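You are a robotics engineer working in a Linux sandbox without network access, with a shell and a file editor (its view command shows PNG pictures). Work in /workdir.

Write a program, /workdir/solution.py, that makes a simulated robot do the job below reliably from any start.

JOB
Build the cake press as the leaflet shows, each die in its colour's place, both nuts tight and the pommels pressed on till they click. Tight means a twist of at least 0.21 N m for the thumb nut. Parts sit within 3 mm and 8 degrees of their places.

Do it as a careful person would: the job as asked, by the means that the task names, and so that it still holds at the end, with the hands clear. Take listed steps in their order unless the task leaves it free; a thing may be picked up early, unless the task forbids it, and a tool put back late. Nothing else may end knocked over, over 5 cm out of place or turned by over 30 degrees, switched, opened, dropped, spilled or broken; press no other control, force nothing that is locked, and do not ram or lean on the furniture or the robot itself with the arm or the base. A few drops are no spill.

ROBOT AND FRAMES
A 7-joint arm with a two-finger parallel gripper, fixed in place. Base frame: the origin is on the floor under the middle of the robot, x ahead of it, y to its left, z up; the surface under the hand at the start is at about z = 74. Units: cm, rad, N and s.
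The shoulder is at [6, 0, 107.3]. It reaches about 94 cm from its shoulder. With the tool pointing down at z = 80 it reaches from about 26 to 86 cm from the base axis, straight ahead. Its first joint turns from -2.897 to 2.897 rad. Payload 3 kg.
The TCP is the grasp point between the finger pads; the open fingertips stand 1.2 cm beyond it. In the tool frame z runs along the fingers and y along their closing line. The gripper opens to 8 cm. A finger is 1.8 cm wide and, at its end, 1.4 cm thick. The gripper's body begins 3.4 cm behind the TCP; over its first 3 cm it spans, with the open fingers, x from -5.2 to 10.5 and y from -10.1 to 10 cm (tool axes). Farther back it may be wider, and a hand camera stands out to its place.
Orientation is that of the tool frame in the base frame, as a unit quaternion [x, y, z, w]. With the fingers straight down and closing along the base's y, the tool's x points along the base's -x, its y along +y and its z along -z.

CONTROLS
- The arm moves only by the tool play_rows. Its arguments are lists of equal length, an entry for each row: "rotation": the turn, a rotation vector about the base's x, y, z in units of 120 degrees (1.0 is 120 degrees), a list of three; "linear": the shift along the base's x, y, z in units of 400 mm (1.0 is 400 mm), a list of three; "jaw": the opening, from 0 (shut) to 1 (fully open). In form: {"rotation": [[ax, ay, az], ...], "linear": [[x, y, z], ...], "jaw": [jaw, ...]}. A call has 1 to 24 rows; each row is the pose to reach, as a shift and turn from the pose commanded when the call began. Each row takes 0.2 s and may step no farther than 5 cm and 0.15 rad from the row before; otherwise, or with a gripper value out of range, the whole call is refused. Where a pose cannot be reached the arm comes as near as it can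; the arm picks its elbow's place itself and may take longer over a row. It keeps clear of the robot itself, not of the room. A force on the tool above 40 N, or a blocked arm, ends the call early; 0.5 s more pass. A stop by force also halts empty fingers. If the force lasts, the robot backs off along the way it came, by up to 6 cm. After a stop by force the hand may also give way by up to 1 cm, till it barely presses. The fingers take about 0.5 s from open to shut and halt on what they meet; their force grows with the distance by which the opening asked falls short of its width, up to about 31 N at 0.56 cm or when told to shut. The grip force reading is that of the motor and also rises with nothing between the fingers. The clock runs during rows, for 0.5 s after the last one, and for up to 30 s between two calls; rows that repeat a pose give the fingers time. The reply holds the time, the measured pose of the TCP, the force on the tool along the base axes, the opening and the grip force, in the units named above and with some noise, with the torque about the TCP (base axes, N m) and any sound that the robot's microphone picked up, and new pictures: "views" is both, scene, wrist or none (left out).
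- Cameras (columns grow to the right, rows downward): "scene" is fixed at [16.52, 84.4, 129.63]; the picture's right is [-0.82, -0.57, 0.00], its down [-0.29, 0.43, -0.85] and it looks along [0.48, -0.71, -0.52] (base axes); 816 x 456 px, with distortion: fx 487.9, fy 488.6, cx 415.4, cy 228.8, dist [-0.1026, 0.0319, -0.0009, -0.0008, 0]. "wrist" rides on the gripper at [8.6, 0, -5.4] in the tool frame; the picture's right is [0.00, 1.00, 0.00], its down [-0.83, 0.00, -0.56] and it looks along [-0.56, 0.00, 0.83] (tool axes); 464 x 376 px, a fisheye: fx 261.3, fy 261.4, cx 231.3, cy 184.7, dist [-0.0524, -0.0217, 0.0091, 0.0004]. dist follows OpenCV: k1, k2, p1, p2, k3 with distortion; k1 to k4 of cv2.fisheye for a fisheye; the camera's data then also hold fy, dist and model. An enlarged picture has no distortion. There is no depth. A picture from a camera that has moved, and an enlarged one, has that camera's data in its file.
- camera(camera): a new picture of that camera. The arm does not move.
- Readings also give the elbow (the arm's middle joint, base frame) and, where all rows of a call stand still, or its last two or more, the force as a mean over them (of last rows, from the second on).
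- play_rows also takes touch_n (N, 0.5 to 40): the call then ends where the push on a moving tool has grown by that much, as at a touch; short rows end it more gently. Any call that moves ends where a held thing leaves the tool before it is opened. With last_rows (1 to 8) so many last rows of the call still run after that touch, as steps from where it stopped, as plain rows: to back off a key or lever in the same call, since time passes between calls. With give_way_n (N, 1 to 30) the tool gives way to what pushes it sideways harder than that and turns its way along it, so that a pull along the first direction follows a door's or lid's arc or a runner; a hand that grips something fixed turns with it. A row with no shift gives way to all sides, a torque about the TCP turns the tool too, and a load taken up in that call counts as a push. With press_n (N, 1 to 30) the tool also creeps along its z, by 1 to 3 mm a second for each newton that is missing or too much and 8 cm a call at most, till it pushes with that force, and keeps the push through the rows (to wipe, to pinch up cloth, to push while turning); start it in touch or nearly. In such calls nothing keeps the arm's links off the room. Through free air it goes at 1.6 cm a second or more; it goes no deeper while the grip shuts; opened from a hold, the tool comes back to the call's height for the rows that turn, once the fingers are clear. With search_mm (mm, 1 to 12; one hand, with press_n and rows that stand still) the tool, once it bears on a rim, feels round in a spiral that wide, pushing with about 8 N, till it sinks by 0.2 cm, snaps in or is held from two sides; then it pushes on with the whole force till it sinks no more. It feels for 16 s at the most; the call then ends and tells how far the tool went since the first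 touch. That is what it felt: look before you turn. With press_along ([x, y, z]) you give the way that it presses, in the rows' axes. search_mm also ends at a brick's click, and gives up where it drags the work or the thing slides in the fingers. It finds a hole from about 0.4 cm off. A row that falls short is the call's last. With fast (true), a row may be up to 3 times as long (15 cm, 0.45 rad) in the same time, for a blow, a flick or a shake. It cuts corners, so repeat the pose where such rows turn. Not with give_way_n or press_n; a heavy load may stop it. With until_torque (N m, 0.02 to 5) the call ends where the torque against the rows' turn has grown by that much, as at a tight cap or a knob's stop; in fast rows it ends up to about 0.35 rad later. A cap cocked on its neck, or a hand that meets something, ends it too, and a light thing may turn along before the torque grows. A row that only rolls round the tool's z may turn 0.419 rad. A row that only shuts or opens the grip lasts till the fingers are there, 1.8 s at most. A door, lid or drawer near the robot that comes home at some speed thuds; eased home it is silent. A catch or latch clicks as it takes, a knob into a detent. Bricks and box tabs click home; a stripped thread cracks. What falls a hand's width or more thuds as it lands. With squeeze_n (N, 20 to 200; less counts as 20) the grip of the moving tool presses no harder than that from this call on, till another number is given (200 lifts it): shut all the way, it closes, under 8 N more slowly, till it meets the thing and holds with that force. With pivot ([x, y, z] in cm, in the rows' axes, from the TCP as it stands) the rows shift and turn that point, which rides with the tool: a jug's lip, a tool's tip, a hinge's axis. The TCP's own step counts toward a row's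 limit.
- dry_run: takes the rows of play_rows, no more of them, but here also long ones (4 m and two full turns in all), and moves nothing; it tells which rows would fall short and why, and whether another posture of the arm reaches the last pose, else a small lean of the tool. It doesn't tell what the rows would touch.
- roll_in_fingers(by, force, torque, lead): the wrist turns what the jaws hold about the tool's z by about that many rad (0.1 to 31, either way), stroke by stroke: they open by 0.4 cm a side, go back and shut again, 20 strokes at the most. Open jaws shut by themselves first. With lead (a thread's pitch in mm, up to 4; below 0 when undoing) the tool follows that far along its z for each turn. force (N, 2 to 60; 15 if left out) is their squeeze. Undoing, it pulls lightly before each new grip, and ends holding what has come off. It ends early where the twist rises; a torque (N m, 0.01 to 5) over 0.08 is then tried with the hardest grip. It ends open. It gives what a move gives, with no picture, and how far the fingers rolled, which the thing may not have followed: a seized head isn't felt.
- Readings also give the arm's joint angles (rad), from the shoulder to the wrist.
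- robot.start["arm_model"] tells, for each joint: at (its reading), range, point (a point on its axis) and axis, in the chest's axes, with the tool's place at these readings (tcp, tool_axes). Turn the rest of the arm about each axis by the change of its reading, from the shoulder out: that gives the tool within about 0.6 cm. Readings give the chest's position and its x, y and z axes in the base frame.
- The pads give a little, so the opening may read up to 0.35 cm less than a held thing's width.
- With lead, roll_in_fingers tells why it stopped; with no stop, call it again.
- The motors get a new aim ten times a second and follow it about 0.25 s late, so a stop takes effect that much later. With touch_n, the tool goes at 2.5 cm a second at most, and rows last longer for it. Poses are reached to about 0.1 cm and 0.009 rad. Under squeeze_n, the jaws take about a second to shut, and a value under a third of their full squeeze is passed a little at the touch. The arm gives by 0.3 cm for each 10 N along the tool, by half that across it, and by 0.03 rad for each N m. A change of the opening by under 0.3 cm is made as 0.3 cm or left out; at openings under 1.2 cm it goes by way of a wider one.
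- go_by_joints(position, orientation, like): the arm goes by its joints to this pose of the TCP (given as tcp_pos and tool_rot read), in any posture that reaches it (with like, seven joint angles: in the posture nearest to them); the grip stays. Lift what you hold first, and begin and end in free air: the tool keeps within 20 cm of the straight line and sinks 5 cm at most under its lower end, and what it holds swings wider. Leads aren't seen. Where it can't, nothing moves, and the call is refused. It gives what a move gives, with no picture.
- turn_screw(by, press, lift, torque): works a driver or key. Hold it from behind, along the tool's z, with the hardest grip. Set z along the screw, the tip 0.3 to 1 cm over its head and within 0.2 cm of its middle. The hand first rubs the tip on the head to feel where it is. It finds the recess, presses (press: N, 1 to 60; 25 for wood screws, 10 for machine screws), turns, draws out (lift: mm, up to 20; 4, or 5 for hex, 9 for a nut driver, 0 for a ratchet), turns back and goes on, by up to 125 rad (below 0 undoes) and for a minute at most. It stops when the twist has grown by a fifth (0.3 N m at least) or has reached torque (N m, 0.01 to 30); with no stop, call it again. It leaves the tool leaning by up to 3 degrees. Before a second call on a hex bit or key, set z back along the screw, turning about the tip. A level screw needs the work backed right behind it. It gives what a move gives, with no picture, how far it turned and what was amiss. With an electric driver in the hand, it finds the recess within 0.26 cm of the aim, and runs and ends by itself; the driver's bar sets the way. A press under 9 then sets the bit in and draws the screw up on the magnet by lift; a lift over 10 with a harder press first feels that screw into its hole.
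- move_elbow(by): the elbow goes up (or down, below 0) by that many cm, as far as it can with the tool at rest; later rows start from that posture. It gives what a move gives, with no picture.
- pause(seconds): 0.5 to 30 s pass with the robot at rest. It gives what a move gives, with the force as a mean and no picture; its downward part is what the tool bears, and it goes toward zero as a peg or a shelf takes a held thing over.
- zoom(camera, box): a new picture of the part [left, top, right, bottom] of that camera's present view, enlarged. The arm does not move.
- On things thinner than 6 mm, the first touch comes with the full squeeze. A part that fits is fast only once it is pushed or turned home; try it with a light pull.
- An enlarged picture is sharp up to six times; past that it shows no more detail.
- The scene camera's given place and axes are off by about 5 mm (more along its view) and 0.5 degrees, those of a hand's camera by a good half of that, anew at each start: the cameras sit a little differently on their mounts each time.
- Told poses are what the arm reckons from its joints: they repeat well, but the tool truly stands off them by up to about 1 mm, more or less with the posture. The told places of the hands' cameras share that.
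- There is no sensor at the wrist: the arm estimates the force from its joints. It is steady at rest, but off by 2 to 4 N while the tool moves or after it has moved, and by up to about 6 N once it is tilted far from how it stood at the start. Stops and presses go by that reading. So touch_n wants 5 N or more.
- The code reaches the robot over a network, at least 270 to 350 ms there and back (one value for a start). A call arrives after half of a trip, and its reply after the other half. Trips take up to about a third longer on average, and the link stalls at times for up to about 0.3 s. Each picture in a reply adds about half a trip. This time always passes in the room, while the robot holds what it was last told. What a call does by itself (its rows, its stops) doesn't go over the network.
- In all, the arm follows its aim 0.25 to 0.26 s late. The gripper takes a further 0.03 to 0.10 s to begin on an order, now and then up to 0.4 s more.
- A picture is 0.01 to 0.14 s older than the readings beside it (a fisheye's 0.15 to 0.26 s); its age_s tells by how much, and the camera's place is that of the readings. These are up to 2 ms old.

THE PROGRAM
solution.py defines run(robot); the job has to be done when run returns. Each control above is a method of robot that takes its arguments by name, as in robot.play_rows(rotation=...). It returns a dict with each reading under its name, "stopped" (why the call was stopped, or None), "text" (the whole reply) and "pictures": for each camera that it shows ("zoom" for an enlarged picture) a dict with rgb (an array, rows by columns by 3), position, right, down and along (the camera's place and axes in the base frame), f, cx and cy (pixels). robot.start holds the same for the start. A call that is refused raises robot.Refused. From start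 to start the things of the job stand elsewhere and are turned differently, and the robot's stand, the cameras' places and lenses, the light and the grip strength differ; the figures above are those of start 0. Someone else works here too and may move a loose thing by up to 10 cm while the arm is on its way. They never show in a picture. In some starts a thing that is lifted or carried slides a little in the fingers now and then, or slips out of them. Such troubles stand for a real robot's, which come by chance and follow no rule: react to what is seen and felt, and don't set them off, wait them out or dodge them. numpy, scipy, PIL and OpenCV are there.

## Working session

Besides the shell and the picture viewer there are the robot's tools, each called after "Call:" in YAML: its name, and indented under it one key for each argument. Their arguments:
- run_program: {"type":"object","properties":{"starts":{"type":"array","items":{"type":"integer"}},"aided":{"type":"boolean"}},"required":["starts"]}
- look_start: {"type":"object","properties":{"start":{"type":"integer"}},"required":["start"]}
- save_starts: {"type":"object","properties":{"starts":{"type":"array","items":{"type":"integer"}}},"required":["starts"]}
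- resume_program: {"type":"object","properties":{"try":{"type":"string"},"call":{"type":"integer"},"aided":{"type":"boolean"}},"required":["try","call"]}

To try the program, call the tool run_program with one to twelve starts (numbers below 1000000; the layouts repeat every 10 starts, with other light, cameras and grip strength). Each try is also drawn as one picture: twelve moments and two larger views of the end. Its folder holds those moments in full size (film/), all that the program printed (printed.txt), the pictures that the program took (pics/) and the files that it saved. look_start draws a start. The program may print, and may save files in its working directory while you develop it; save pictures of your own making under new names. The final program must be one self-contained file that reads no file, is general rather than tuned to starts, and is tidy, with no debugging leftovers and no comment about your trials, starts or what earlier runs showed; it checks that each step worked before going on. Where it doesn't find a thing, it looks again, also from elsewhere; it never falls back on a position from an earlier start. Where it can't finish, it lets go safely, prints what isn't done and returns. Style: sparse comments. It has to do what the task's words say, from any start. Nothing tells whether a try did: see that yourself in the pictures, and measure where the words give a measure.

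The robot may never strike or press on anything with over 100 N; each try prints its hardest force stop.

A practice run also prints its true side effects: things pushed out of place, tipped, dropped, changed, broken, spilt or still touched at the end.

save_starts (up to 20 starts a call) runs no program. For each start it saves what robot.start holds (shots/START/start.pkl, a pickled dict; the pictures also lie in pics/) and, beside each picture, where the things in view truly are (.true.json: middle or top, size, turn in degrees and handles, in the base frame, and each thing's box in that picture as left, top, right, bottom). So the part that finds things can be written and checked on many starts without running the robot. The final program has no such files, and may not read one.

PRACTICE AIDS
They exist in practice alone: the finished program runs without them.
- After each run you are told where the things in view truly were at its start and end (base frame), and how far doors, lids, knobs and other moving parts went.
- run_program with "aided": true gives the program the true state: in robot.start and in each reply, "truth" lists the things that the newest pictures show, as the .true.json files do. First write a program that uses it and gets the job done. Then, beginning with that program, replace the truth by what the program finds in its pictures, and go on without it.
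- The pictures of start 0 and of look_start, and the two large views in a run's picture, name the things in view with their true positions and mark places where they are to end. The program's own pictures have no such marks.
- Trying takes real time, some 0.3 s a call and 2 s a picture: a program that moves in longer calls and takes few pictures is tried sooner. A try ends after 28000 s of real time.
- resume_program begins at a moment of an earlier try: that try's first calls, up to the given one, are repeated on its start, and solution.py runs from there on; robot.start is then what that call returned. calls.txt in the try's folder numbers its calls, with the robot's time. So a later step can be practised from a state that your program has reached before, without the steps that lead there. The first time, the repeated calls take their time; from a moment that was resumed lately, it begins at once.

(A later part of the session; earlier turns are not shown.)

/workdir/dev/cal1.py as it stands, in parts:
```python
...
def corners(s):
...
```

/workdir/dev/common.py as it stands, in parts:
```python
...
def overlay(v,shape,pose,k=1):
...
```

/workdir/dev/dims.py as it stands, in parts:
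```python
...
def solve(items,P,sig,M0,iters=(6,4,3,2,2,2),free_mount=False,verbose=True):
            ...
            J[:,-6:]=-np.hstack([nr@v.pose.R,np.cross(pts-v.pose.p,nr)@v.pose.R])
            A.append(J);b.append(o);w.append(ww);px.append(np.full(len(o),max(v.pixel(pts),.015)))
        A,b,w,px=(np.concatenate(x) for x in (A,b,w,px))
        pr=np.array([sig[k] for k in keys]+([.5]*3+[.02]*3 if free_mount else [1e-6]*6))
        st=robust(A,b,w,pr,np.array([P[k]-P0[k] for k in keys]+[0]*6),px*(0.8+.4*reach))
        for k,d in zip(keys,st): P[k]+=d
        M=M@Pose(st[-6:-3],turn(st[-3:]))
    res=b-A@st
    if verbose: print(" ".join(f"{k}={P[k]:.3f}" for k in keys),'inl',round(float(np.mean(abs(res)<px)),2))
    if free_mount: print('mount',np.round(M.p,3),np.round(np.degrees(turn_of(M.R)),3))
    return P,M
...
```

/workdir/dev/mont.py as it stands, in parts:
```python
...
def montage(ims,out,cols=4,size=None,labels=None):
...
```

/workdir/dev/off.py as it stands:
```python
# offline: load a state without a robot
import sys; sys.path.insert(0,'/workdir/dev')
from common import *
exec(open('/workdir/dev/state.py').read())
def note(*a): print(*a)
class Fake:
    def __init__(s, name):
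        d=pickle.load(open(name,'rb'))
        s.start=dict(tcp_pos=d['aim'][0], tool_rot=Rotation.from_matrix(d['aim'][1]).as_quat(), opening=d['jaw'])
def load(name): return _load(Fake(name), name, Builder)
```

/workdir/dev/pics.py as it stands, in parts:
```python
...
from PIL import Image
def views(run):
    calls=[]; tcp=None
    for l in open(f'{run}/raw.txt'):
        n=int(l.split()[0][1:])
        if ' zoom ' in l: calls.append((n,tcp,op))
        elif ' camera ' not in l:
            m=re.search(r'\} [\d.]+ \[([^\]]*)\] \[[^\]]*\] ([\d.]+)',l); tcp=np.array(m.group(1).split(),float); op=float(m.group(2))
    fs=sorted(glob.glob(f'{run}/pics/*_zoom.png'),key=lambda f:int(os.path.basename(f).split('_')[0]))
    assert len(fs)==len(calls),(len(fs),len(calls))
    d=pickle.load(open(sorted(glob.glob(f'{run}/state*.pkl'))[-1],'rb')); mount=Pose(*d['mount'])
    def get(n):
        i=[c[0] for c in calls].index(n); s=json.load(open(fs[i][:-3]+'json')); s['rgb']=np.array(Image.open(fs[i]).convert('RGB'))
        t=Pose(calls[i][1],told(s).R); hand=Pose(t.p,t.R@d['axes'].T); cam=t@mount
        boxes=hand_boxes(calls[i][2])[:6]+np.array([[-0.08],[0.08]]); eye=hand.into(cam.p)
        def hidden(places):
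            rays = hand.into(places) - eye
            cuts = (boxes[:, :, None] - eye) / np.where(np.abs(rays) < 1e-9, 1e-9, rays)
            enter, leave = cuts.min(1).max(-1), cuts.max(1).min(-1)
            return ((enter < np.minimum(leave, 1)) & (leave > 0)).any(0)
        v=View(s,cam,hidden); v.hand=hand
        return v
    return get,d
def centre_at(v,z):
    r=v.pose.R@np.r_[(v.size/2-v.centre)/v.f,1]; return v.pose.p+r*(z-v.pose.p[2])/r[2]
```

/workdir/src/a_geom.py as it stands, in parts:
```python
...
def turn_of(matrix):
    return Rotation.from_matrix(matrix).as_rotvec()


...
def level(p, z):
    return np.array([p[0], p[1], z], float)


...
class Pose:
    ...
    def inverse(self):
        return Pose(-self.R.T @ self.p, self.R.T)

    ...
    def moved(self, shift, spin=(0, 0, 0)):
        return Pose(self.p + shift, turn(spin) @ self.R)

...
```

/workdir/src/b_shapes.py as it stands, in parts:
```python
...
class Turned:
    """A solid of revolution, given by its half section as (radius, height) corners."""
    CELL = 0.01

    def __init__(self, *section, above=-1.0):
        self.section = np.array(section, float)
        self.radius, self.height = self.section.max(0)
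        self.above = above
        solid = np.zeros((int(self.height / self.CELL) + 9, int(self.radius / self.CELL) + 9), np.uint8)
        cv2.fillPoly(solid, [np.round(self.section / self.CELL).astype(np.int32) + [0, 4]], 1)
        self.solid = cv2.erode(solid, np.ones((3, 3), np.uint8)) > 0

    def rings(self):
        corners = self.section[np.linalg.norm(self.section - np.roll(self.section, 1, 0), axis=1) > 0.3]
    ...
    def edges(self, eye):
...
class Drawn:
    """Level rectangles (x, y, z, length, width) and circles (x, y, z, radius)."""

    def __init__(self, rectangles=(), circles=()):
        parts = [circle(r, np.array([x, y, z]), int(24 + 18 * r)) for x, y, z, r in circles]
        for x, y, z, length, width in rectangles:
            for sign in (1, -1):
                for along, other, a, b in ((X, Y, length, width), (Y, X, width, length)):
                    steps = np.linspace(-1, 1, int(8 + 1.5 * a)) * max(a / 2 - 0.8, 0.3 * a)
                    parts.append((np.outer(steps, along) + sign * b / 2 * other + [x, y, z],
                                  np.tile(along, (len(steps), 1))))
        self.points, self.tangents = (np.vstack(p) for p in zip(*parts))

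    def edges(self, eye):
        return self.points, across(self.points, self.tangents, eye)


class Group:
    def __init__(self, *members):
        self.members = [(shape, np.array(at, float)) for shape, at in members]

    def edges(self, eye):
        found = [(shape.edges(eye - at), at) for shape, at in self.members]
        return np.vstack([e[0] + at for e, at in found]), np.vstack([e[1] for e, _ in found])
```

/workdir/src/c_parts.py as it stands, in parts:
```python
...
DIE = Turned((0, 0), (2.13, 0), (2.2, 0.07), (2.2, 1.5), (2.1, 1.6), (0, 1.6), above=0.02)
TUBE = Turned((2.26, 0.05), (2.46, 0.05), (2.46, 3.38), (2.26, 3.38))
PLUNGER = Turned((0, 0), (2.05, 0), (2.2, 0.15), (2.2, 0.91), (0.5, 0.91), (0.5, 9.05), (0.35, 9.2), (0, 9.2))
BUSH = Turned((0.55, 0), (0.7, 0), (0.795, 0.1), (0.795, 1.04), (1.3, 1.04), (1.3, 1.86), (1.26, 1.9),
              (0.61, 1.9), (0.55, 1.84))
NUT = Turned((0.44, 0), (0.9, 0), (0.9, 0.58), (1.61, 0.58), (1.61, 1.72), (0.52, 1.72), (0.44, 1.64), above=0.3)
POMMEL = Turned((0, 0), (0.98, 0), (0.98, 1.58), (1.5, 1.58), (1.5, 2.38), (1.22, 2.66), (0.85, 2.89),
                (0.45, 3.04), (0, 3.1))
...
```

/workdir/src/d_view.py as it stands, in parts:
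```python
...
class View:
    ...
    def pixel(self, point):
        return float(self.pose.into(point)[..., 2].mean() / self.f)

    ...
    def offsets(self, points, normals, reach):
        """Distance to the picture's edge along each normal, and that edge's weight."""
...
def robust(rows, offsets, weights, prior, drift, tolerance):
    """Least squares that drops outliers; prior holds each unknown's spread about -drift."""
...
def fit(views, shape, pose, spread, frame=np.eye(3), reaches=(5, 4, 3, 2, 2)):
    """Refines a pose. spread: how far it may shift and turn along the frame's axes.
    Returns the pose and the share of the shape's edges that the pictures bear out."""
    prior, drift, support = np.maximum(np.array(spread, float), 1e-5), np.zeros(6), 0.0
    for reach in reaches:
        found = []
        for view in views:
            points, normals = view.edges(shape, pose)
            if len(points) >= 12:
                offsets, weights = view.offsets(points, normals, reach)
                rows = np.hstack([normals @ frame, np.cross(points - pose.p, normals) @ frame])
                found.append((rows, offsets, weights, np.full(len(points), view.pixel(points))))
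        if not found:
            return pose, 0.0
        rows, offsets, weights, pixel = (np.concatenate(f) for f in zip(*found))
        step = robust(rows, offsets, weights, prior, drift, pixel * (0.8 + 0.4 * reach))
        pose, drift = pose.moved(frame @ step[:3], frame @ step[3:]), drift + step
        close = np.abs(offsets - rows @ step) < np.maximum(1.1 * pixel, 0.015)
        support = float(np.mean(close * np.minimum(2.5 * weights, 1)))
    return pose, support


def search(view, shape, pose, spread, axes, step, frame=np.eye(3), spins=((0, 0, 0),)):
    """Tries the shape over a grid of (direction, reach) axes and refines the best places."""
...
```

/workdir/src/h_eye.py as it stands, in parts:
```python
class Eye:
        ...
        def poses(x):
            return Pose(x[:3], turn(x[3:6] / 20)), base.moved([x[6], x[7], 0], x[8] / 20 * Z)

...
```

View /tmp/m0.png

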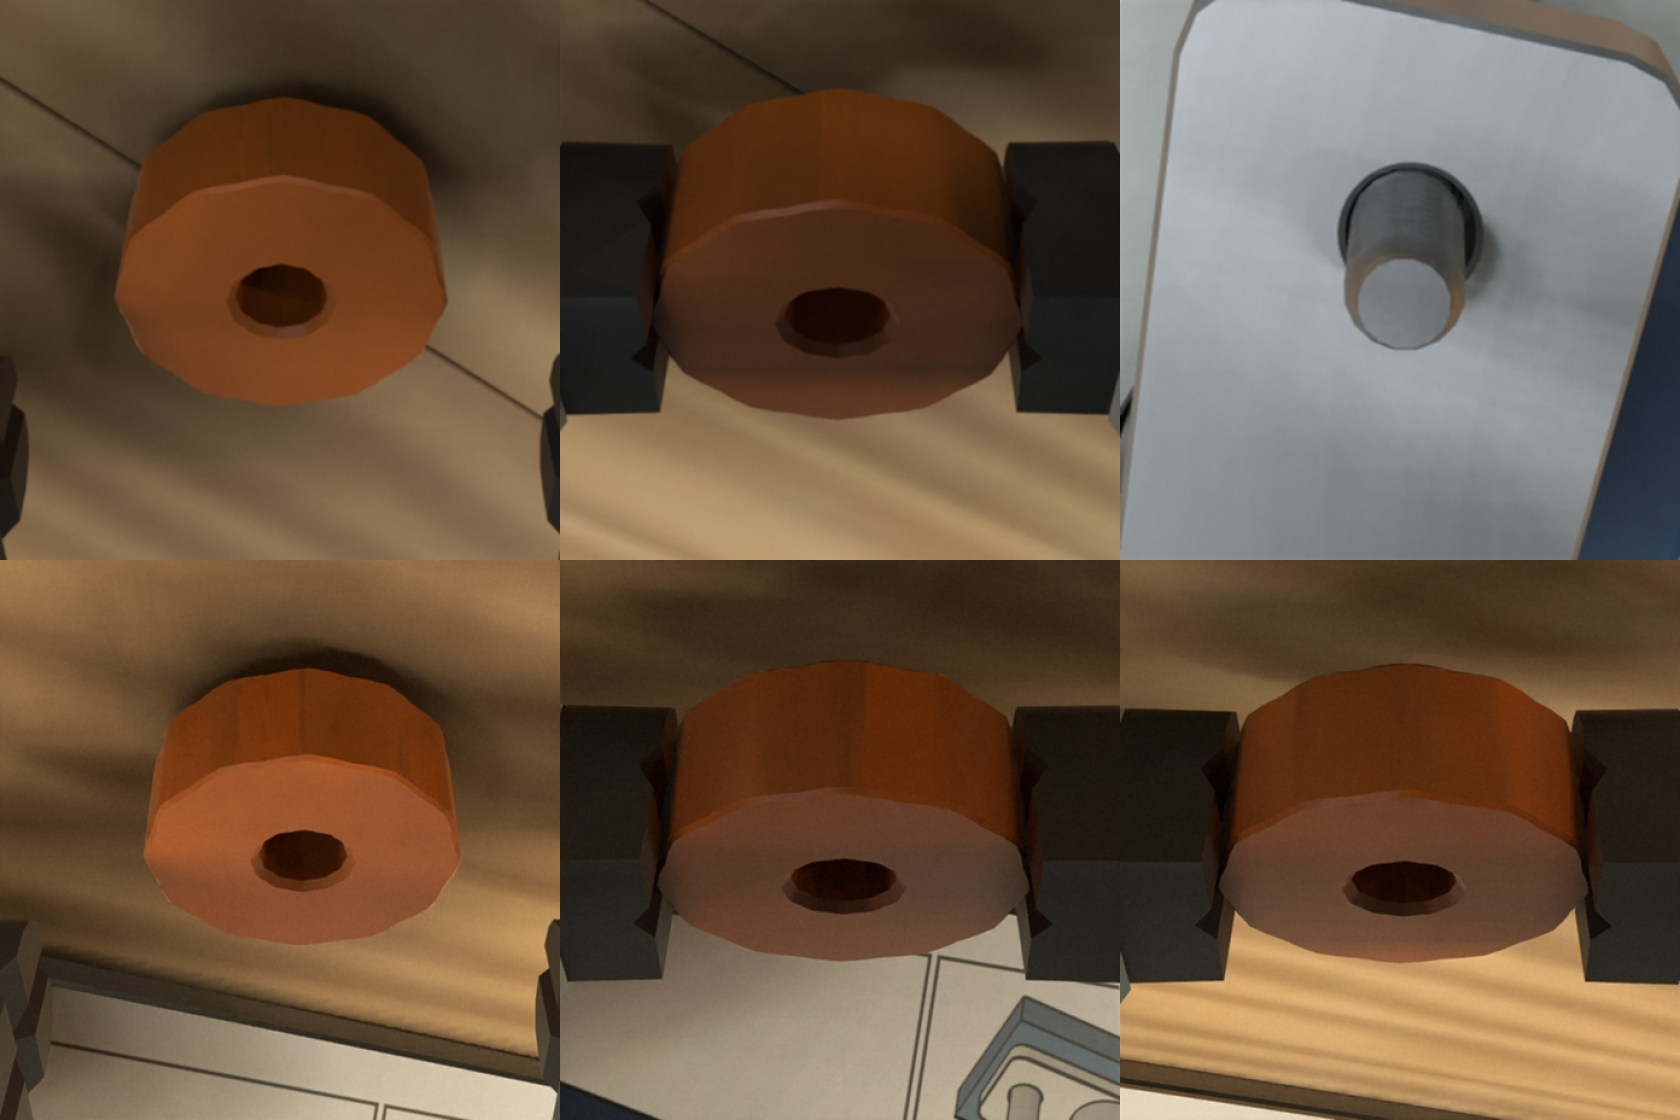

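```bash
cd /workdir && python - <<'E'
s=open('src/b_shapes.py').read()
s=s.replace('''    """A solid of revolution, given by its half section as (radius, height) corners."""
    CELL = 0.01

    def __init__(self, *section, above=-1.0):''','''    """A solid of revolution, given by its half section as (radius, height) corners.
    Only what lies above the given height shows; rough is how far the real thing is from round."""
    CELL = 0.01

    def __init__(self, *section, above=-1.0, rough=0.0):''').replace("self.above = above","self.above, self.rough = above, rough")
s=s.replace('''circles (x, y, z, radius)."""
''','''circles (x, y, z, radius)."""
    rough = 0.0
''').replace('''class Group:
''','''class Group:
    rough = 0.0

''')
open('src/b_shapes.py','w').write(s)
s=open('src/d_view.py').read()
s=s.replace("offsets, weights = view.offsets(points, normals, reach)","offsets, weights = view.offsets(points, normals, max(reach, int(2 * shape.rough / view.pixel(points))))")
s=s.replace("step = robust(rows, offsets, weights, prior, drift, pixel * (0.8 + 0.4 * reach))","step = robust(rows, offsets, weights, prior, drift, np.maximum(pixel * (0.8 + 0.4 * reach), 2.5 * shape.rough))")
s=s.replace("np.maximum(1.1 * pixel, 0.015)","np.maximum(1.1 * pixel, 0.015 + shape.rough)")
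open('src/d_view.py','w').write(s)
E
cat > dev/refit.py <<'E'
exec(open('/workdir/dev/pics.py').read())
from scipy.spatial import cKDTree
def joint(items,make,P,sig,rough,iters=5):
    """items: (view,pose,spread); alternate linearised joint solve of shape params and poses"""
    keys=list(sig); P=dict(P); P0=dict(P); poses=[it[1] for it in items]; drift=np.zeros(3*len(items))
    for it in range(iters):
        sh=make(P); shs=[make({**P,k:P[k]+1e-3}) for k in keys]; A=[];b=[];w=[];tol=[]
        for i,(v,_,sp) in enumerate(items):
            pts,nr=v.edges(sh,poses[i]); px=v.pixel(pts)
            o,ww=v.offsets(pts,nr,max(5-it,2,int(2*rough/px))); J=np.zeros((len(pts),len(keys)+3*len(items)))
            for j,s1 in enumerate(shs):
                p1,_=v.edges(s1,poses[i]); dd,ii=cKDTree(p1).query(pts); J[:,j]=((p1[ii]-pts)*nr).sum(1)/1e-3; ww=ww*(dd<.01)
            J[:,len(keys)+3*i:len(keys)+3*i+3]=nr; A.append(J);b.append(o);w.append(ww);tol.append(np.full(len(o),max(px*2,2.5*rough,.02)))
        A,b,w,tol=(np.concatenate(x) for x in (A,b,w,tol))
        st=robust(A,b,w*.03,np.r_[[sig[k] for k in keys],np.concatenate([x[2] for x in items])],np.r_[[P[k]-P0[k] for k in keys],drift],tol)
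        for k,dl in zip(keys,st): P[k]+=dl
        drift+=st[len(keys):]; poses=[p.moved(st[len(keys)+3*i:][:3]) for i,p in enumerate(poses)]
    print(' '.join(f'{k}={P[k]:.3f}' for k in keys)); return P,poses
def collect(name,shape,seat,runs):
    items=[]
    for run in runs:
        get,d=views(run); log=open(run+'/log.txt').read(); T=d['table']
        for n in re.findall(rf'#(\d+) sight {name} 0\.[5-9]',log)+re.findall(rf'#(\d+) inspect .*\[{name} 0\.[6-9]',log):
            v=get(int(n)); c=centre_at(v,T+shape.height/2); p,s=search(v,shape,Pose(level(c,T)),[1,1,.01,0,0,0],[(X,.8),(Y,.8)],.07)
            if s>.55: items.append((v,p,[1,1,.04]))
    return items
runs=[f'/workdir/runs/022_start{s}' for s in (1,2,3,5)]
E
python - <<'E'
exec(open('/workdir/dev/refit.py').read())
mk=lambda P: Turned((P['r'],0),(.9,0),(.9,P['l']),(P['R'],P['l']),(P['R'],P['h']),(P['c'],P['h']),(P['r'],P['h']-P['d']),above=.3,rough=.03)
P=dict(r=.44,l=.58,R=1.58,h=1.7,c=.52,d=.08)
it=collect('thumb nut',mk(P),0,runs); print(len(it))
P,po=joint(it,mk,P,{k:.3 for k in P},.03); print(np.round([p.p[2]-i[1].p[2] for p,i in zip(po,it)],2))
ims=[overlay(i[0],mk(P),p) for i,p in list(zip(it,po))[:4]]
mk2=lambda P: Turned((0,0),(P['n'],0),(P['n'],P['l']),(P['R'],P['l']),(P['R'],P['a']),(1.25,P['b']),(.9,P['c']),(.45,P['d']),(0,P['d']+.04))
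Q=dict(n=.98,l=1.58,R=1.5,a=2.38,b=2.6,c=2.75,d=2.86)
it=collect('pommel',mk2(Q),0,runs); print(len(it))
Q,po=joint(it,mk2,Q,dict(n=.3,l=.3,R=.3,a=.3,b=.1,c=.1,d=.02),0); print(np.round([p.p[2]-i[1].p[2] for p,i in zip(po,it)],2))
ims+=[overlay(i[0],mk2(Q),p) for i,p in list(zip(it,po))[1:5]]
montage(ims,'/tmp/m0.png',4,size=420)
E
```

```text
15
r=0.440 l=0.576 R=1.595 h=1.669 c=0.441 d=0.080
[ 0.  0. -0.  0. -0.  0.  0.  0. -0. -0. -0. -0. -0.  0.  0.]
20
n=0.978 l=1.596 R=1.492 a=2.396 b=2.600 c=2.750 d=2.860
[ 0. -0.  0.  0.  0.  0. -0. -0.  0. -0.  0. -0.  0. -0. -0. -0.  0. -0.
 -0. -0.]
```

View /tmp/m0.png

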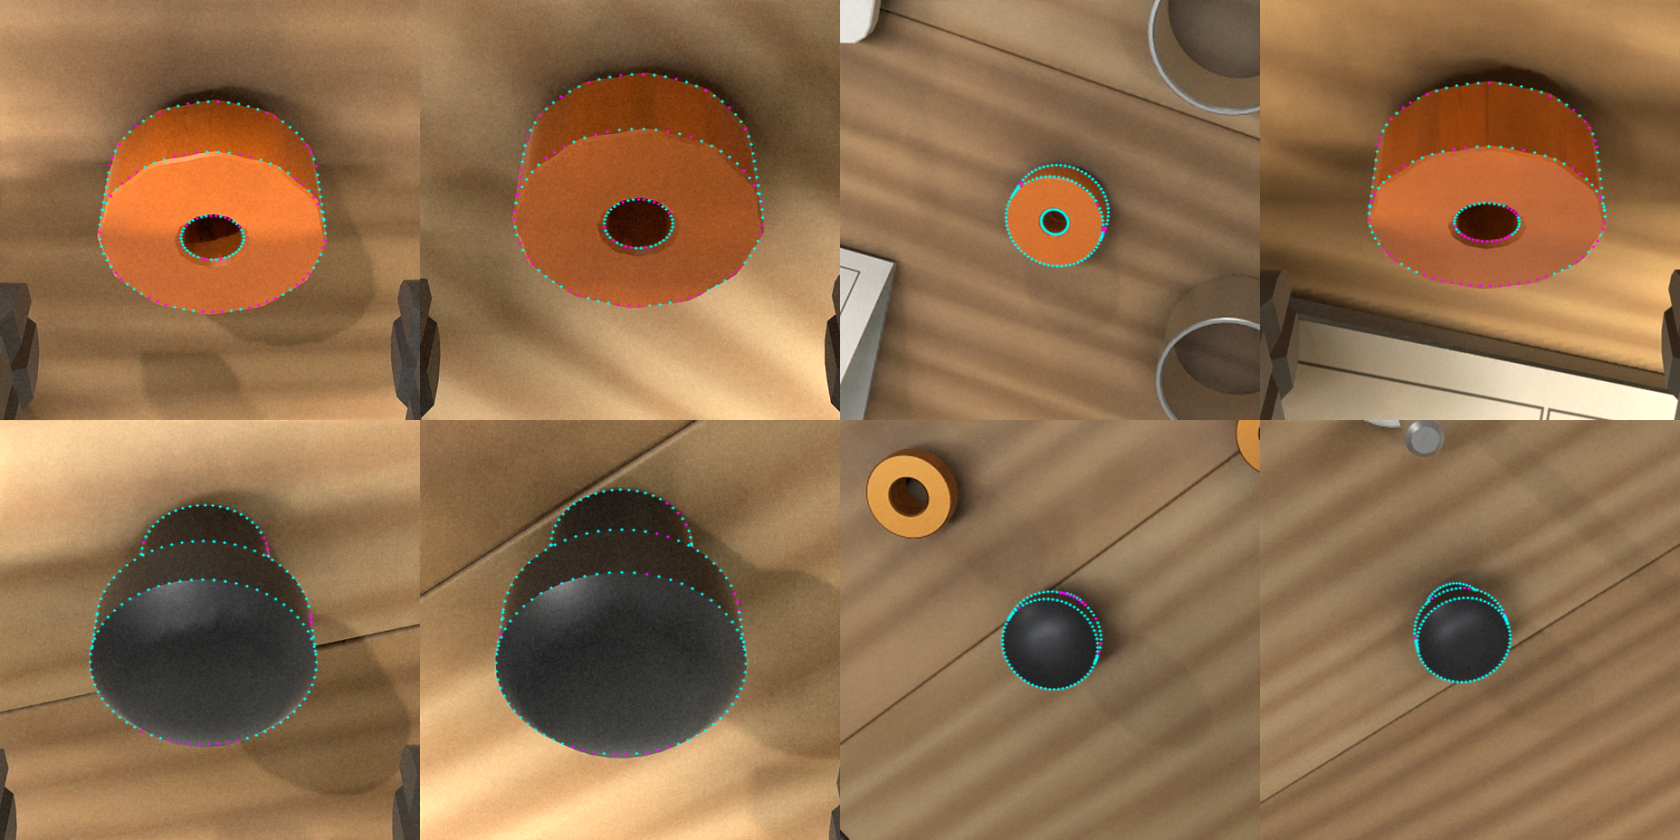

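```bash
cd /workdir && python - <<'E'
exec(open('/workdir/dev/refit.py').read())
A=Turned((0,0),(.9,0),(.9,.6),(1.595,.6),(1.595,1.68),(0,1.68),above=.3,rough=.03)
B=Turned((.42,0),(.9,0),(.9,.6),(1.595,.6),(1.595,1.68),(.5,1.68),(.42,1.6),above=.3,rough=.03)
C=Turned((.45,0),(.9,0),(.9,.6),(1.595,.6),(1.595,1.66),(.45,1.66),above=.3,rough=.03)
PM=Turned((0,0),(.98,0),(.98,1.6),(1.5,1.6),(1.5,2.4),(1.27,2.64),(.9,2.79),(.45,2.87),(0,2.9))
for name,shapes in (('thumb nut',(NUT,A,B,C)),('pommel',(POMMEL,PM))):
  for sh in shapes:
    out=[]
    for run in runs:
        get,d=views(run); log=open(run+'/log.txt').read()
        for n,p in re.findall(rf'#(\d+) hold {name} [\d.]+ \[([^\]]*)\]',log)[::2]:
            v=get(int(n)); h=v.hand
            if h.R[2,2]>-.99: continue
            pose,s=search(v,sh,Pose(h.out(np.array(p.split(),float))),[.3,.1,.3,.01,.06,0],[(h.R[:,0],.3),(h.R[:,2],.3)],.06,h.R)
            out.append([s,*(h.inverse()@pose).p,np.degrees(turn_of(pose.R)@h.R[:,1])])
    print(name,np.round(np.mean(out,0),3),np.round(np.std(out,0),3))
# stud
mk=lambda P: Turned((0,0),(P['R'],0),(P['R'],P['h']-P['d']),(P['c'],P['h']),(0,P['h']),above=7.4)
P=dict(R=.4,h=8.6,d=.12,c=.31); it=[]
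for run in runs:
    get,d=views(run); log=open(run+'/log.txt').read(); T=d['table']+1.6
    for n in re.findall(r'#(\d+) target thumb nut',log):
        v=get(int(n)); p,s=search(v,mk(P),Pose(level(centre_at(v,T+8.6),T)),[.5,.5,.01,0,0,0],[(X,.4),(Y,.4)],.04); it.append((v,p,[1,1,.01]))
mk2=lambda P: Group((mk(P),0*X),(Drawn(circles=[(0,0,7.15,P['o'])]),0*X))
P['o']=.55
P,po=joint(it,mk,P,dict(R=.1,d=.1,c=.1),0)
montage([overlay(i[0],mk2(P),p)[100:364,100:364] for i,p in list(zip(it,po))[:4]],'/tmp/m0.png',4,size=420)
E
```

```text
thumb nut [ 0.743  0.089 -0.006  1.508  1.309] [0.019 0.032 0.009 0.032 0.16 ]
thumb nut [ 0.99   0.117 -0.008  1.471  0.193] [0.008 0.044 0.009 0.037 0.383]
thumb nut [ 0.984  0.239 -0.006  1.384  1.32 ] [0.008 0.059 0.012 0.049 0.372]
thumb nut [ 0.993  0.113 -0.007  1.467 -0.025] [0.008 0.039 0.009 0.039 0.126]
pommel [ 0.907  0.029 -0.011  2.257  0.122] [0.027 0.039 0.01  0.027 0.197]
pommel [ 0.785 -0.012 -0.009  2.299 -0.123] [0.041 0.044 0.009 0.041 0.168]
R=0.397 d=0.190 c=0.299
```

View /tmp/m0.png

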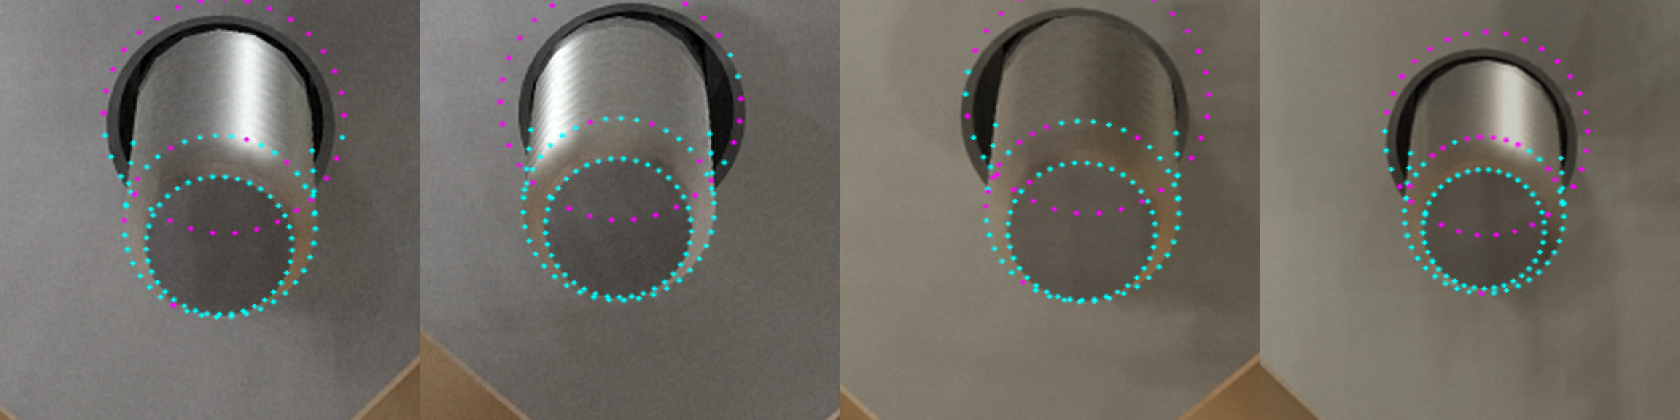

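```bash
cd /workdir && sed -i 's/np.array(\[\[-0.08\],\[0.08\]\])/np.array([[-MARGIN],[MARGIN]])/; s/^def views/MARGIN=.08\ndef views/' dev/pics.py && python - <<'E'
exec(open('/workdir/dev/refit.py').read())
C=Turned((.45,0),(.9,0),(.9,.6),(1.595,.6),(1.595,1.66),(.45,1.66),above=.3,rough=.03)
C2=Turned((.45,0),(.9,0),(.9,.6),(1.61,.6),(1.61,1.66),(.45,1.66),above=.3,rough=.03)
G={r:views(r) for r in runs}
for name,sh,exp in (('thumb nut',C,1.55),('thumb nut',C2,1.55),('pommel',POMMEL,2.3),('bush',BUSH,2.1),('[a-z]+ die',DIE,2.08),('tube',TUBE,3.0),('plunger',PLUNGER,8.0)):
  for MARGIN in (.08,.25):
    out=[]
    for run in runs:
        get,d=G[run]; log=open(run+'/log.txt').read()
        for n,p in re.findall(rf'#(\d+) hold {name} [\d.]+ \[([^\]]*)\]',log)[::2]:
            v=get(int(n)); h=v.hand
            if h.R[2,2]>-.99: continue
            pose,s=search(v,sh,Pose(h.out(np.array(p.split(),float))),[.3,.1,.3,.01,.06,0],[(h.R[:,0],.2),(h.R[:,2],.2)],.06,h.R)
            out.append([s,*((h.inverse()@pose).p-[0,0,exp]),np.degrees(turn_of(pose.R)@h.R[:,1])])
    print(name,MARGIN,np.round(np.mean(out,0),3),np.round(np.std(out,0),3))
# free depth in the sight pictures
for name,sh in (('thumb nut',C),('pommel',POMMEL),('bush',BUSH),('tube',TUBE)):
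    out=[]
    for run in runs:
        get,d=G[run]; log=open(run+'/log.txt').read(); T=d['table']
        for n in re.findall(rf'#(\d+) sight {name} 0\.[5-9]',log):
            v=get(int(n)); p,s=search(v,sh,Pose(level(centre_at(v,T+sh.height/2),T)),[1,1,1,0,0,0],[(X,.6),(Y,.6)],.07); out.append(p.p[2]-T)
    print(name,np.round(out,2))
E
```

```text
thumb nut 0.08 [ 0.994  0.116 -0.007 -0.085 -0.009] [0.007 0.039 0.008 0.038 0.12 ]
thumb nut 0.25 [ 0.993  0.127 -0.007 -0.092  0.033] [0.007 0.035 0.009 0.031 0.196]
thumb nut 0.08 [ 0.991  0.069 -0.007 -0.053  0.108] [0.008 0.037 0.009 0.036 0.173]
thumb nut 0.25 [ 0.993  0.075 -0.007 -0.057  0.118] [0.007 0.026 0.01  0.03  0.057]
pommel 0.08 [ 0.908  0.03  -0.011 -0.043  0.122] [0.026 0.039 0.01  0.027 0.198]
pommel 0.25 [ 0.951  0.095 -0.01  -0.118 -0.273] [0.013 0.032 0.009 0.024 0.133]
bush 0.08 [ 0.978  0.021 -0.007 -0.018  0.136] [0.007 0.034 0.009 0.022 0.147]
bush 0.25 [ 0.973  0.025 -0.007 -0.021  0.132] [0.01  0.034 0.009 0.022 0.144]
[a-z]+ die 0.08 [ 0.92   0.053 -0.011 -0.041  0.274] [0.036 0.068 0.008 0.069 0.1  ]
[a-z]+ die 0.25 [ 0.962  0.073 -0.01  -0.055  0.366] [0.03  0.071 0.008 0.071 0.098]
tube 0.08 [ 0.799  0.015 -0.009 -0.002  0.273] [0.038 0.094 0.012 0.097 0.205]
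tube 0.25 [ 0.815  0.016 -0.009 -0.006  0.241] [0.034 0.092 0.013 0.093 0.217]
plunger 0.08 [ 0.908  0.01  -0.019 -0.026 -0.093] [0.018 0.042 0.026 0.028 0.147]
plunger 0.25 [ 0.906  0.01  -0.019 -0.026 -0.092] [0.018 0.042 0.026 0.028 0.145]
thumb nut [ 0.05  0.05  0.04  0.01  0.04 -0.01  0.01  0.01  0.01]
pommel [ 0.01 -0.06 -0.01 -0.02 -0.02 -0.03 -0.   -0.05 -0.01 -0.   -0.03 -0.03]
bush [ 0.03  0.05 -0.02 -0.01 -0.02  0.31 -0.02 -0.    0.06 -0.01 -0.03 -0.04]
tube [ 0.01 -0.   -0.08  0.   -0.09 -0.09 -0.07 -0.09 -0.05 -0.08 -0.06 -0.03
 -0.05]
```

```bash
cd /workdir && ls runs/005_start3 runs/005_start3/pics | head -50; cat runs/005_start3/solution.py | tail -30
```

```text
runs/005_start3:
calls.txt
film
film.png
pics
printed.txt
shots.pkl
solution.py

runs/005_start3/pics:
000_scene.json
000_scene.png
000_wrist.json
000_wrist.png
004_zoom.json
004_zoom.png
006_zoom.json
006_zoom.png
009_zoom.json
009_zoom.png
011_zoom.json
011_zoom.png
014_zoom.json
014_zoom.png
016_zoom.json
016_zoom.png
019_zoom.json
019_zoom.png
021_zoom.json
021_zoom.png
024_zoom.json
024_zoom.png
    def zscene(s,P,rad,tag=''):
        cam=s.r.start['pictures']['scene']; u=s.proj(cam,P)[0]; h=rad*cam['f']/np.linalg.norm(np.array(P)-cam['position'])
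        b=[max(0,u[0]-h*1.8),max(0,u[1]-h),min(816,u[0]+h*1.8),min(456,u[1]+h)]
        r=s.r.zoom(camera='scene',box=[float(x) for x in b]); s.keep(r['pictures']['zoom'],tag); return r
    def zwrist(s,P,rad,tag=''):
        cam=dict(s.r.start['pictures']['wrist']); R0=Ro.from_quat(s.r.start['tool_rot']).as_matrix(); M=s.R@R0.T
        cam['position']=s.p+M@(cam['position']-np.array(s.r.start['tcp_pos']))
        for k in('right','down','along'): cam[k]=M@cam[k]
        u=s.proj(cam,P)[0]; h=rad*cam['f']/np.linalg.norm(np.array(P)-cam['position'])
        b=[max(0,u[0]-h),max(0,u[1]-h),min(464,u[0]+h),min(376,u[1]+h)]
        r=s.r.zoom(camera='wrist',box=[float(x) for x in b]); s.keep(r['pictures']['zoom'],tag); return r
    def keep(s,pic,tag=''):
        s.shots.append(dict(pic,tag=tag,p=s.p,q=s.last['tool_rot'],joints=s.last['joint angles'],opening=s.last['opening']))
    def save(s): pickle.dump(s.shots,open('shots.pkl','wb'))
CAM=np.array([8.62,0,-5.3])
def run(robot):
    a=Arm(robot)
    T={t['name']:t for t in robot.start['truth']}
    c=T['press base']['centre']; az0=np.arctan2(c[1],c[0]-6)
    a.go([a.p[0],a.p[1],112])
    for rc,h,azs,lean in ((27,45,(-50,0,50),-10),(58,45,(56,28,0,-28,-56),-10)):
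        for d in azs:
            az=az0+np.radians(d); R=tool(az,np.radians(lean))
            cam=np.array([6+rc*np.cos(az),rc*np.sin(az),74+h]); p=cam-R@CAM
            a.go(p,R,hold=2)
            r=robot.zoom(camera='wrist',box=[110,8,354,252]); a.keep(r['pictures']['zoom'],'s')
            if abs(a.p-p).max()>0.5: print(a.last['text'])
    az=az0; R=tool(az,np.radians(15)); a.go([6+55*np.cos(az),55*np.sin(az),108],R,hold=2)
    r=robot.zoom(camera='wrist',box=[100,30,364,294]); a.keep(r['pictures']['zoom'],'leaf')
    a.save()
```

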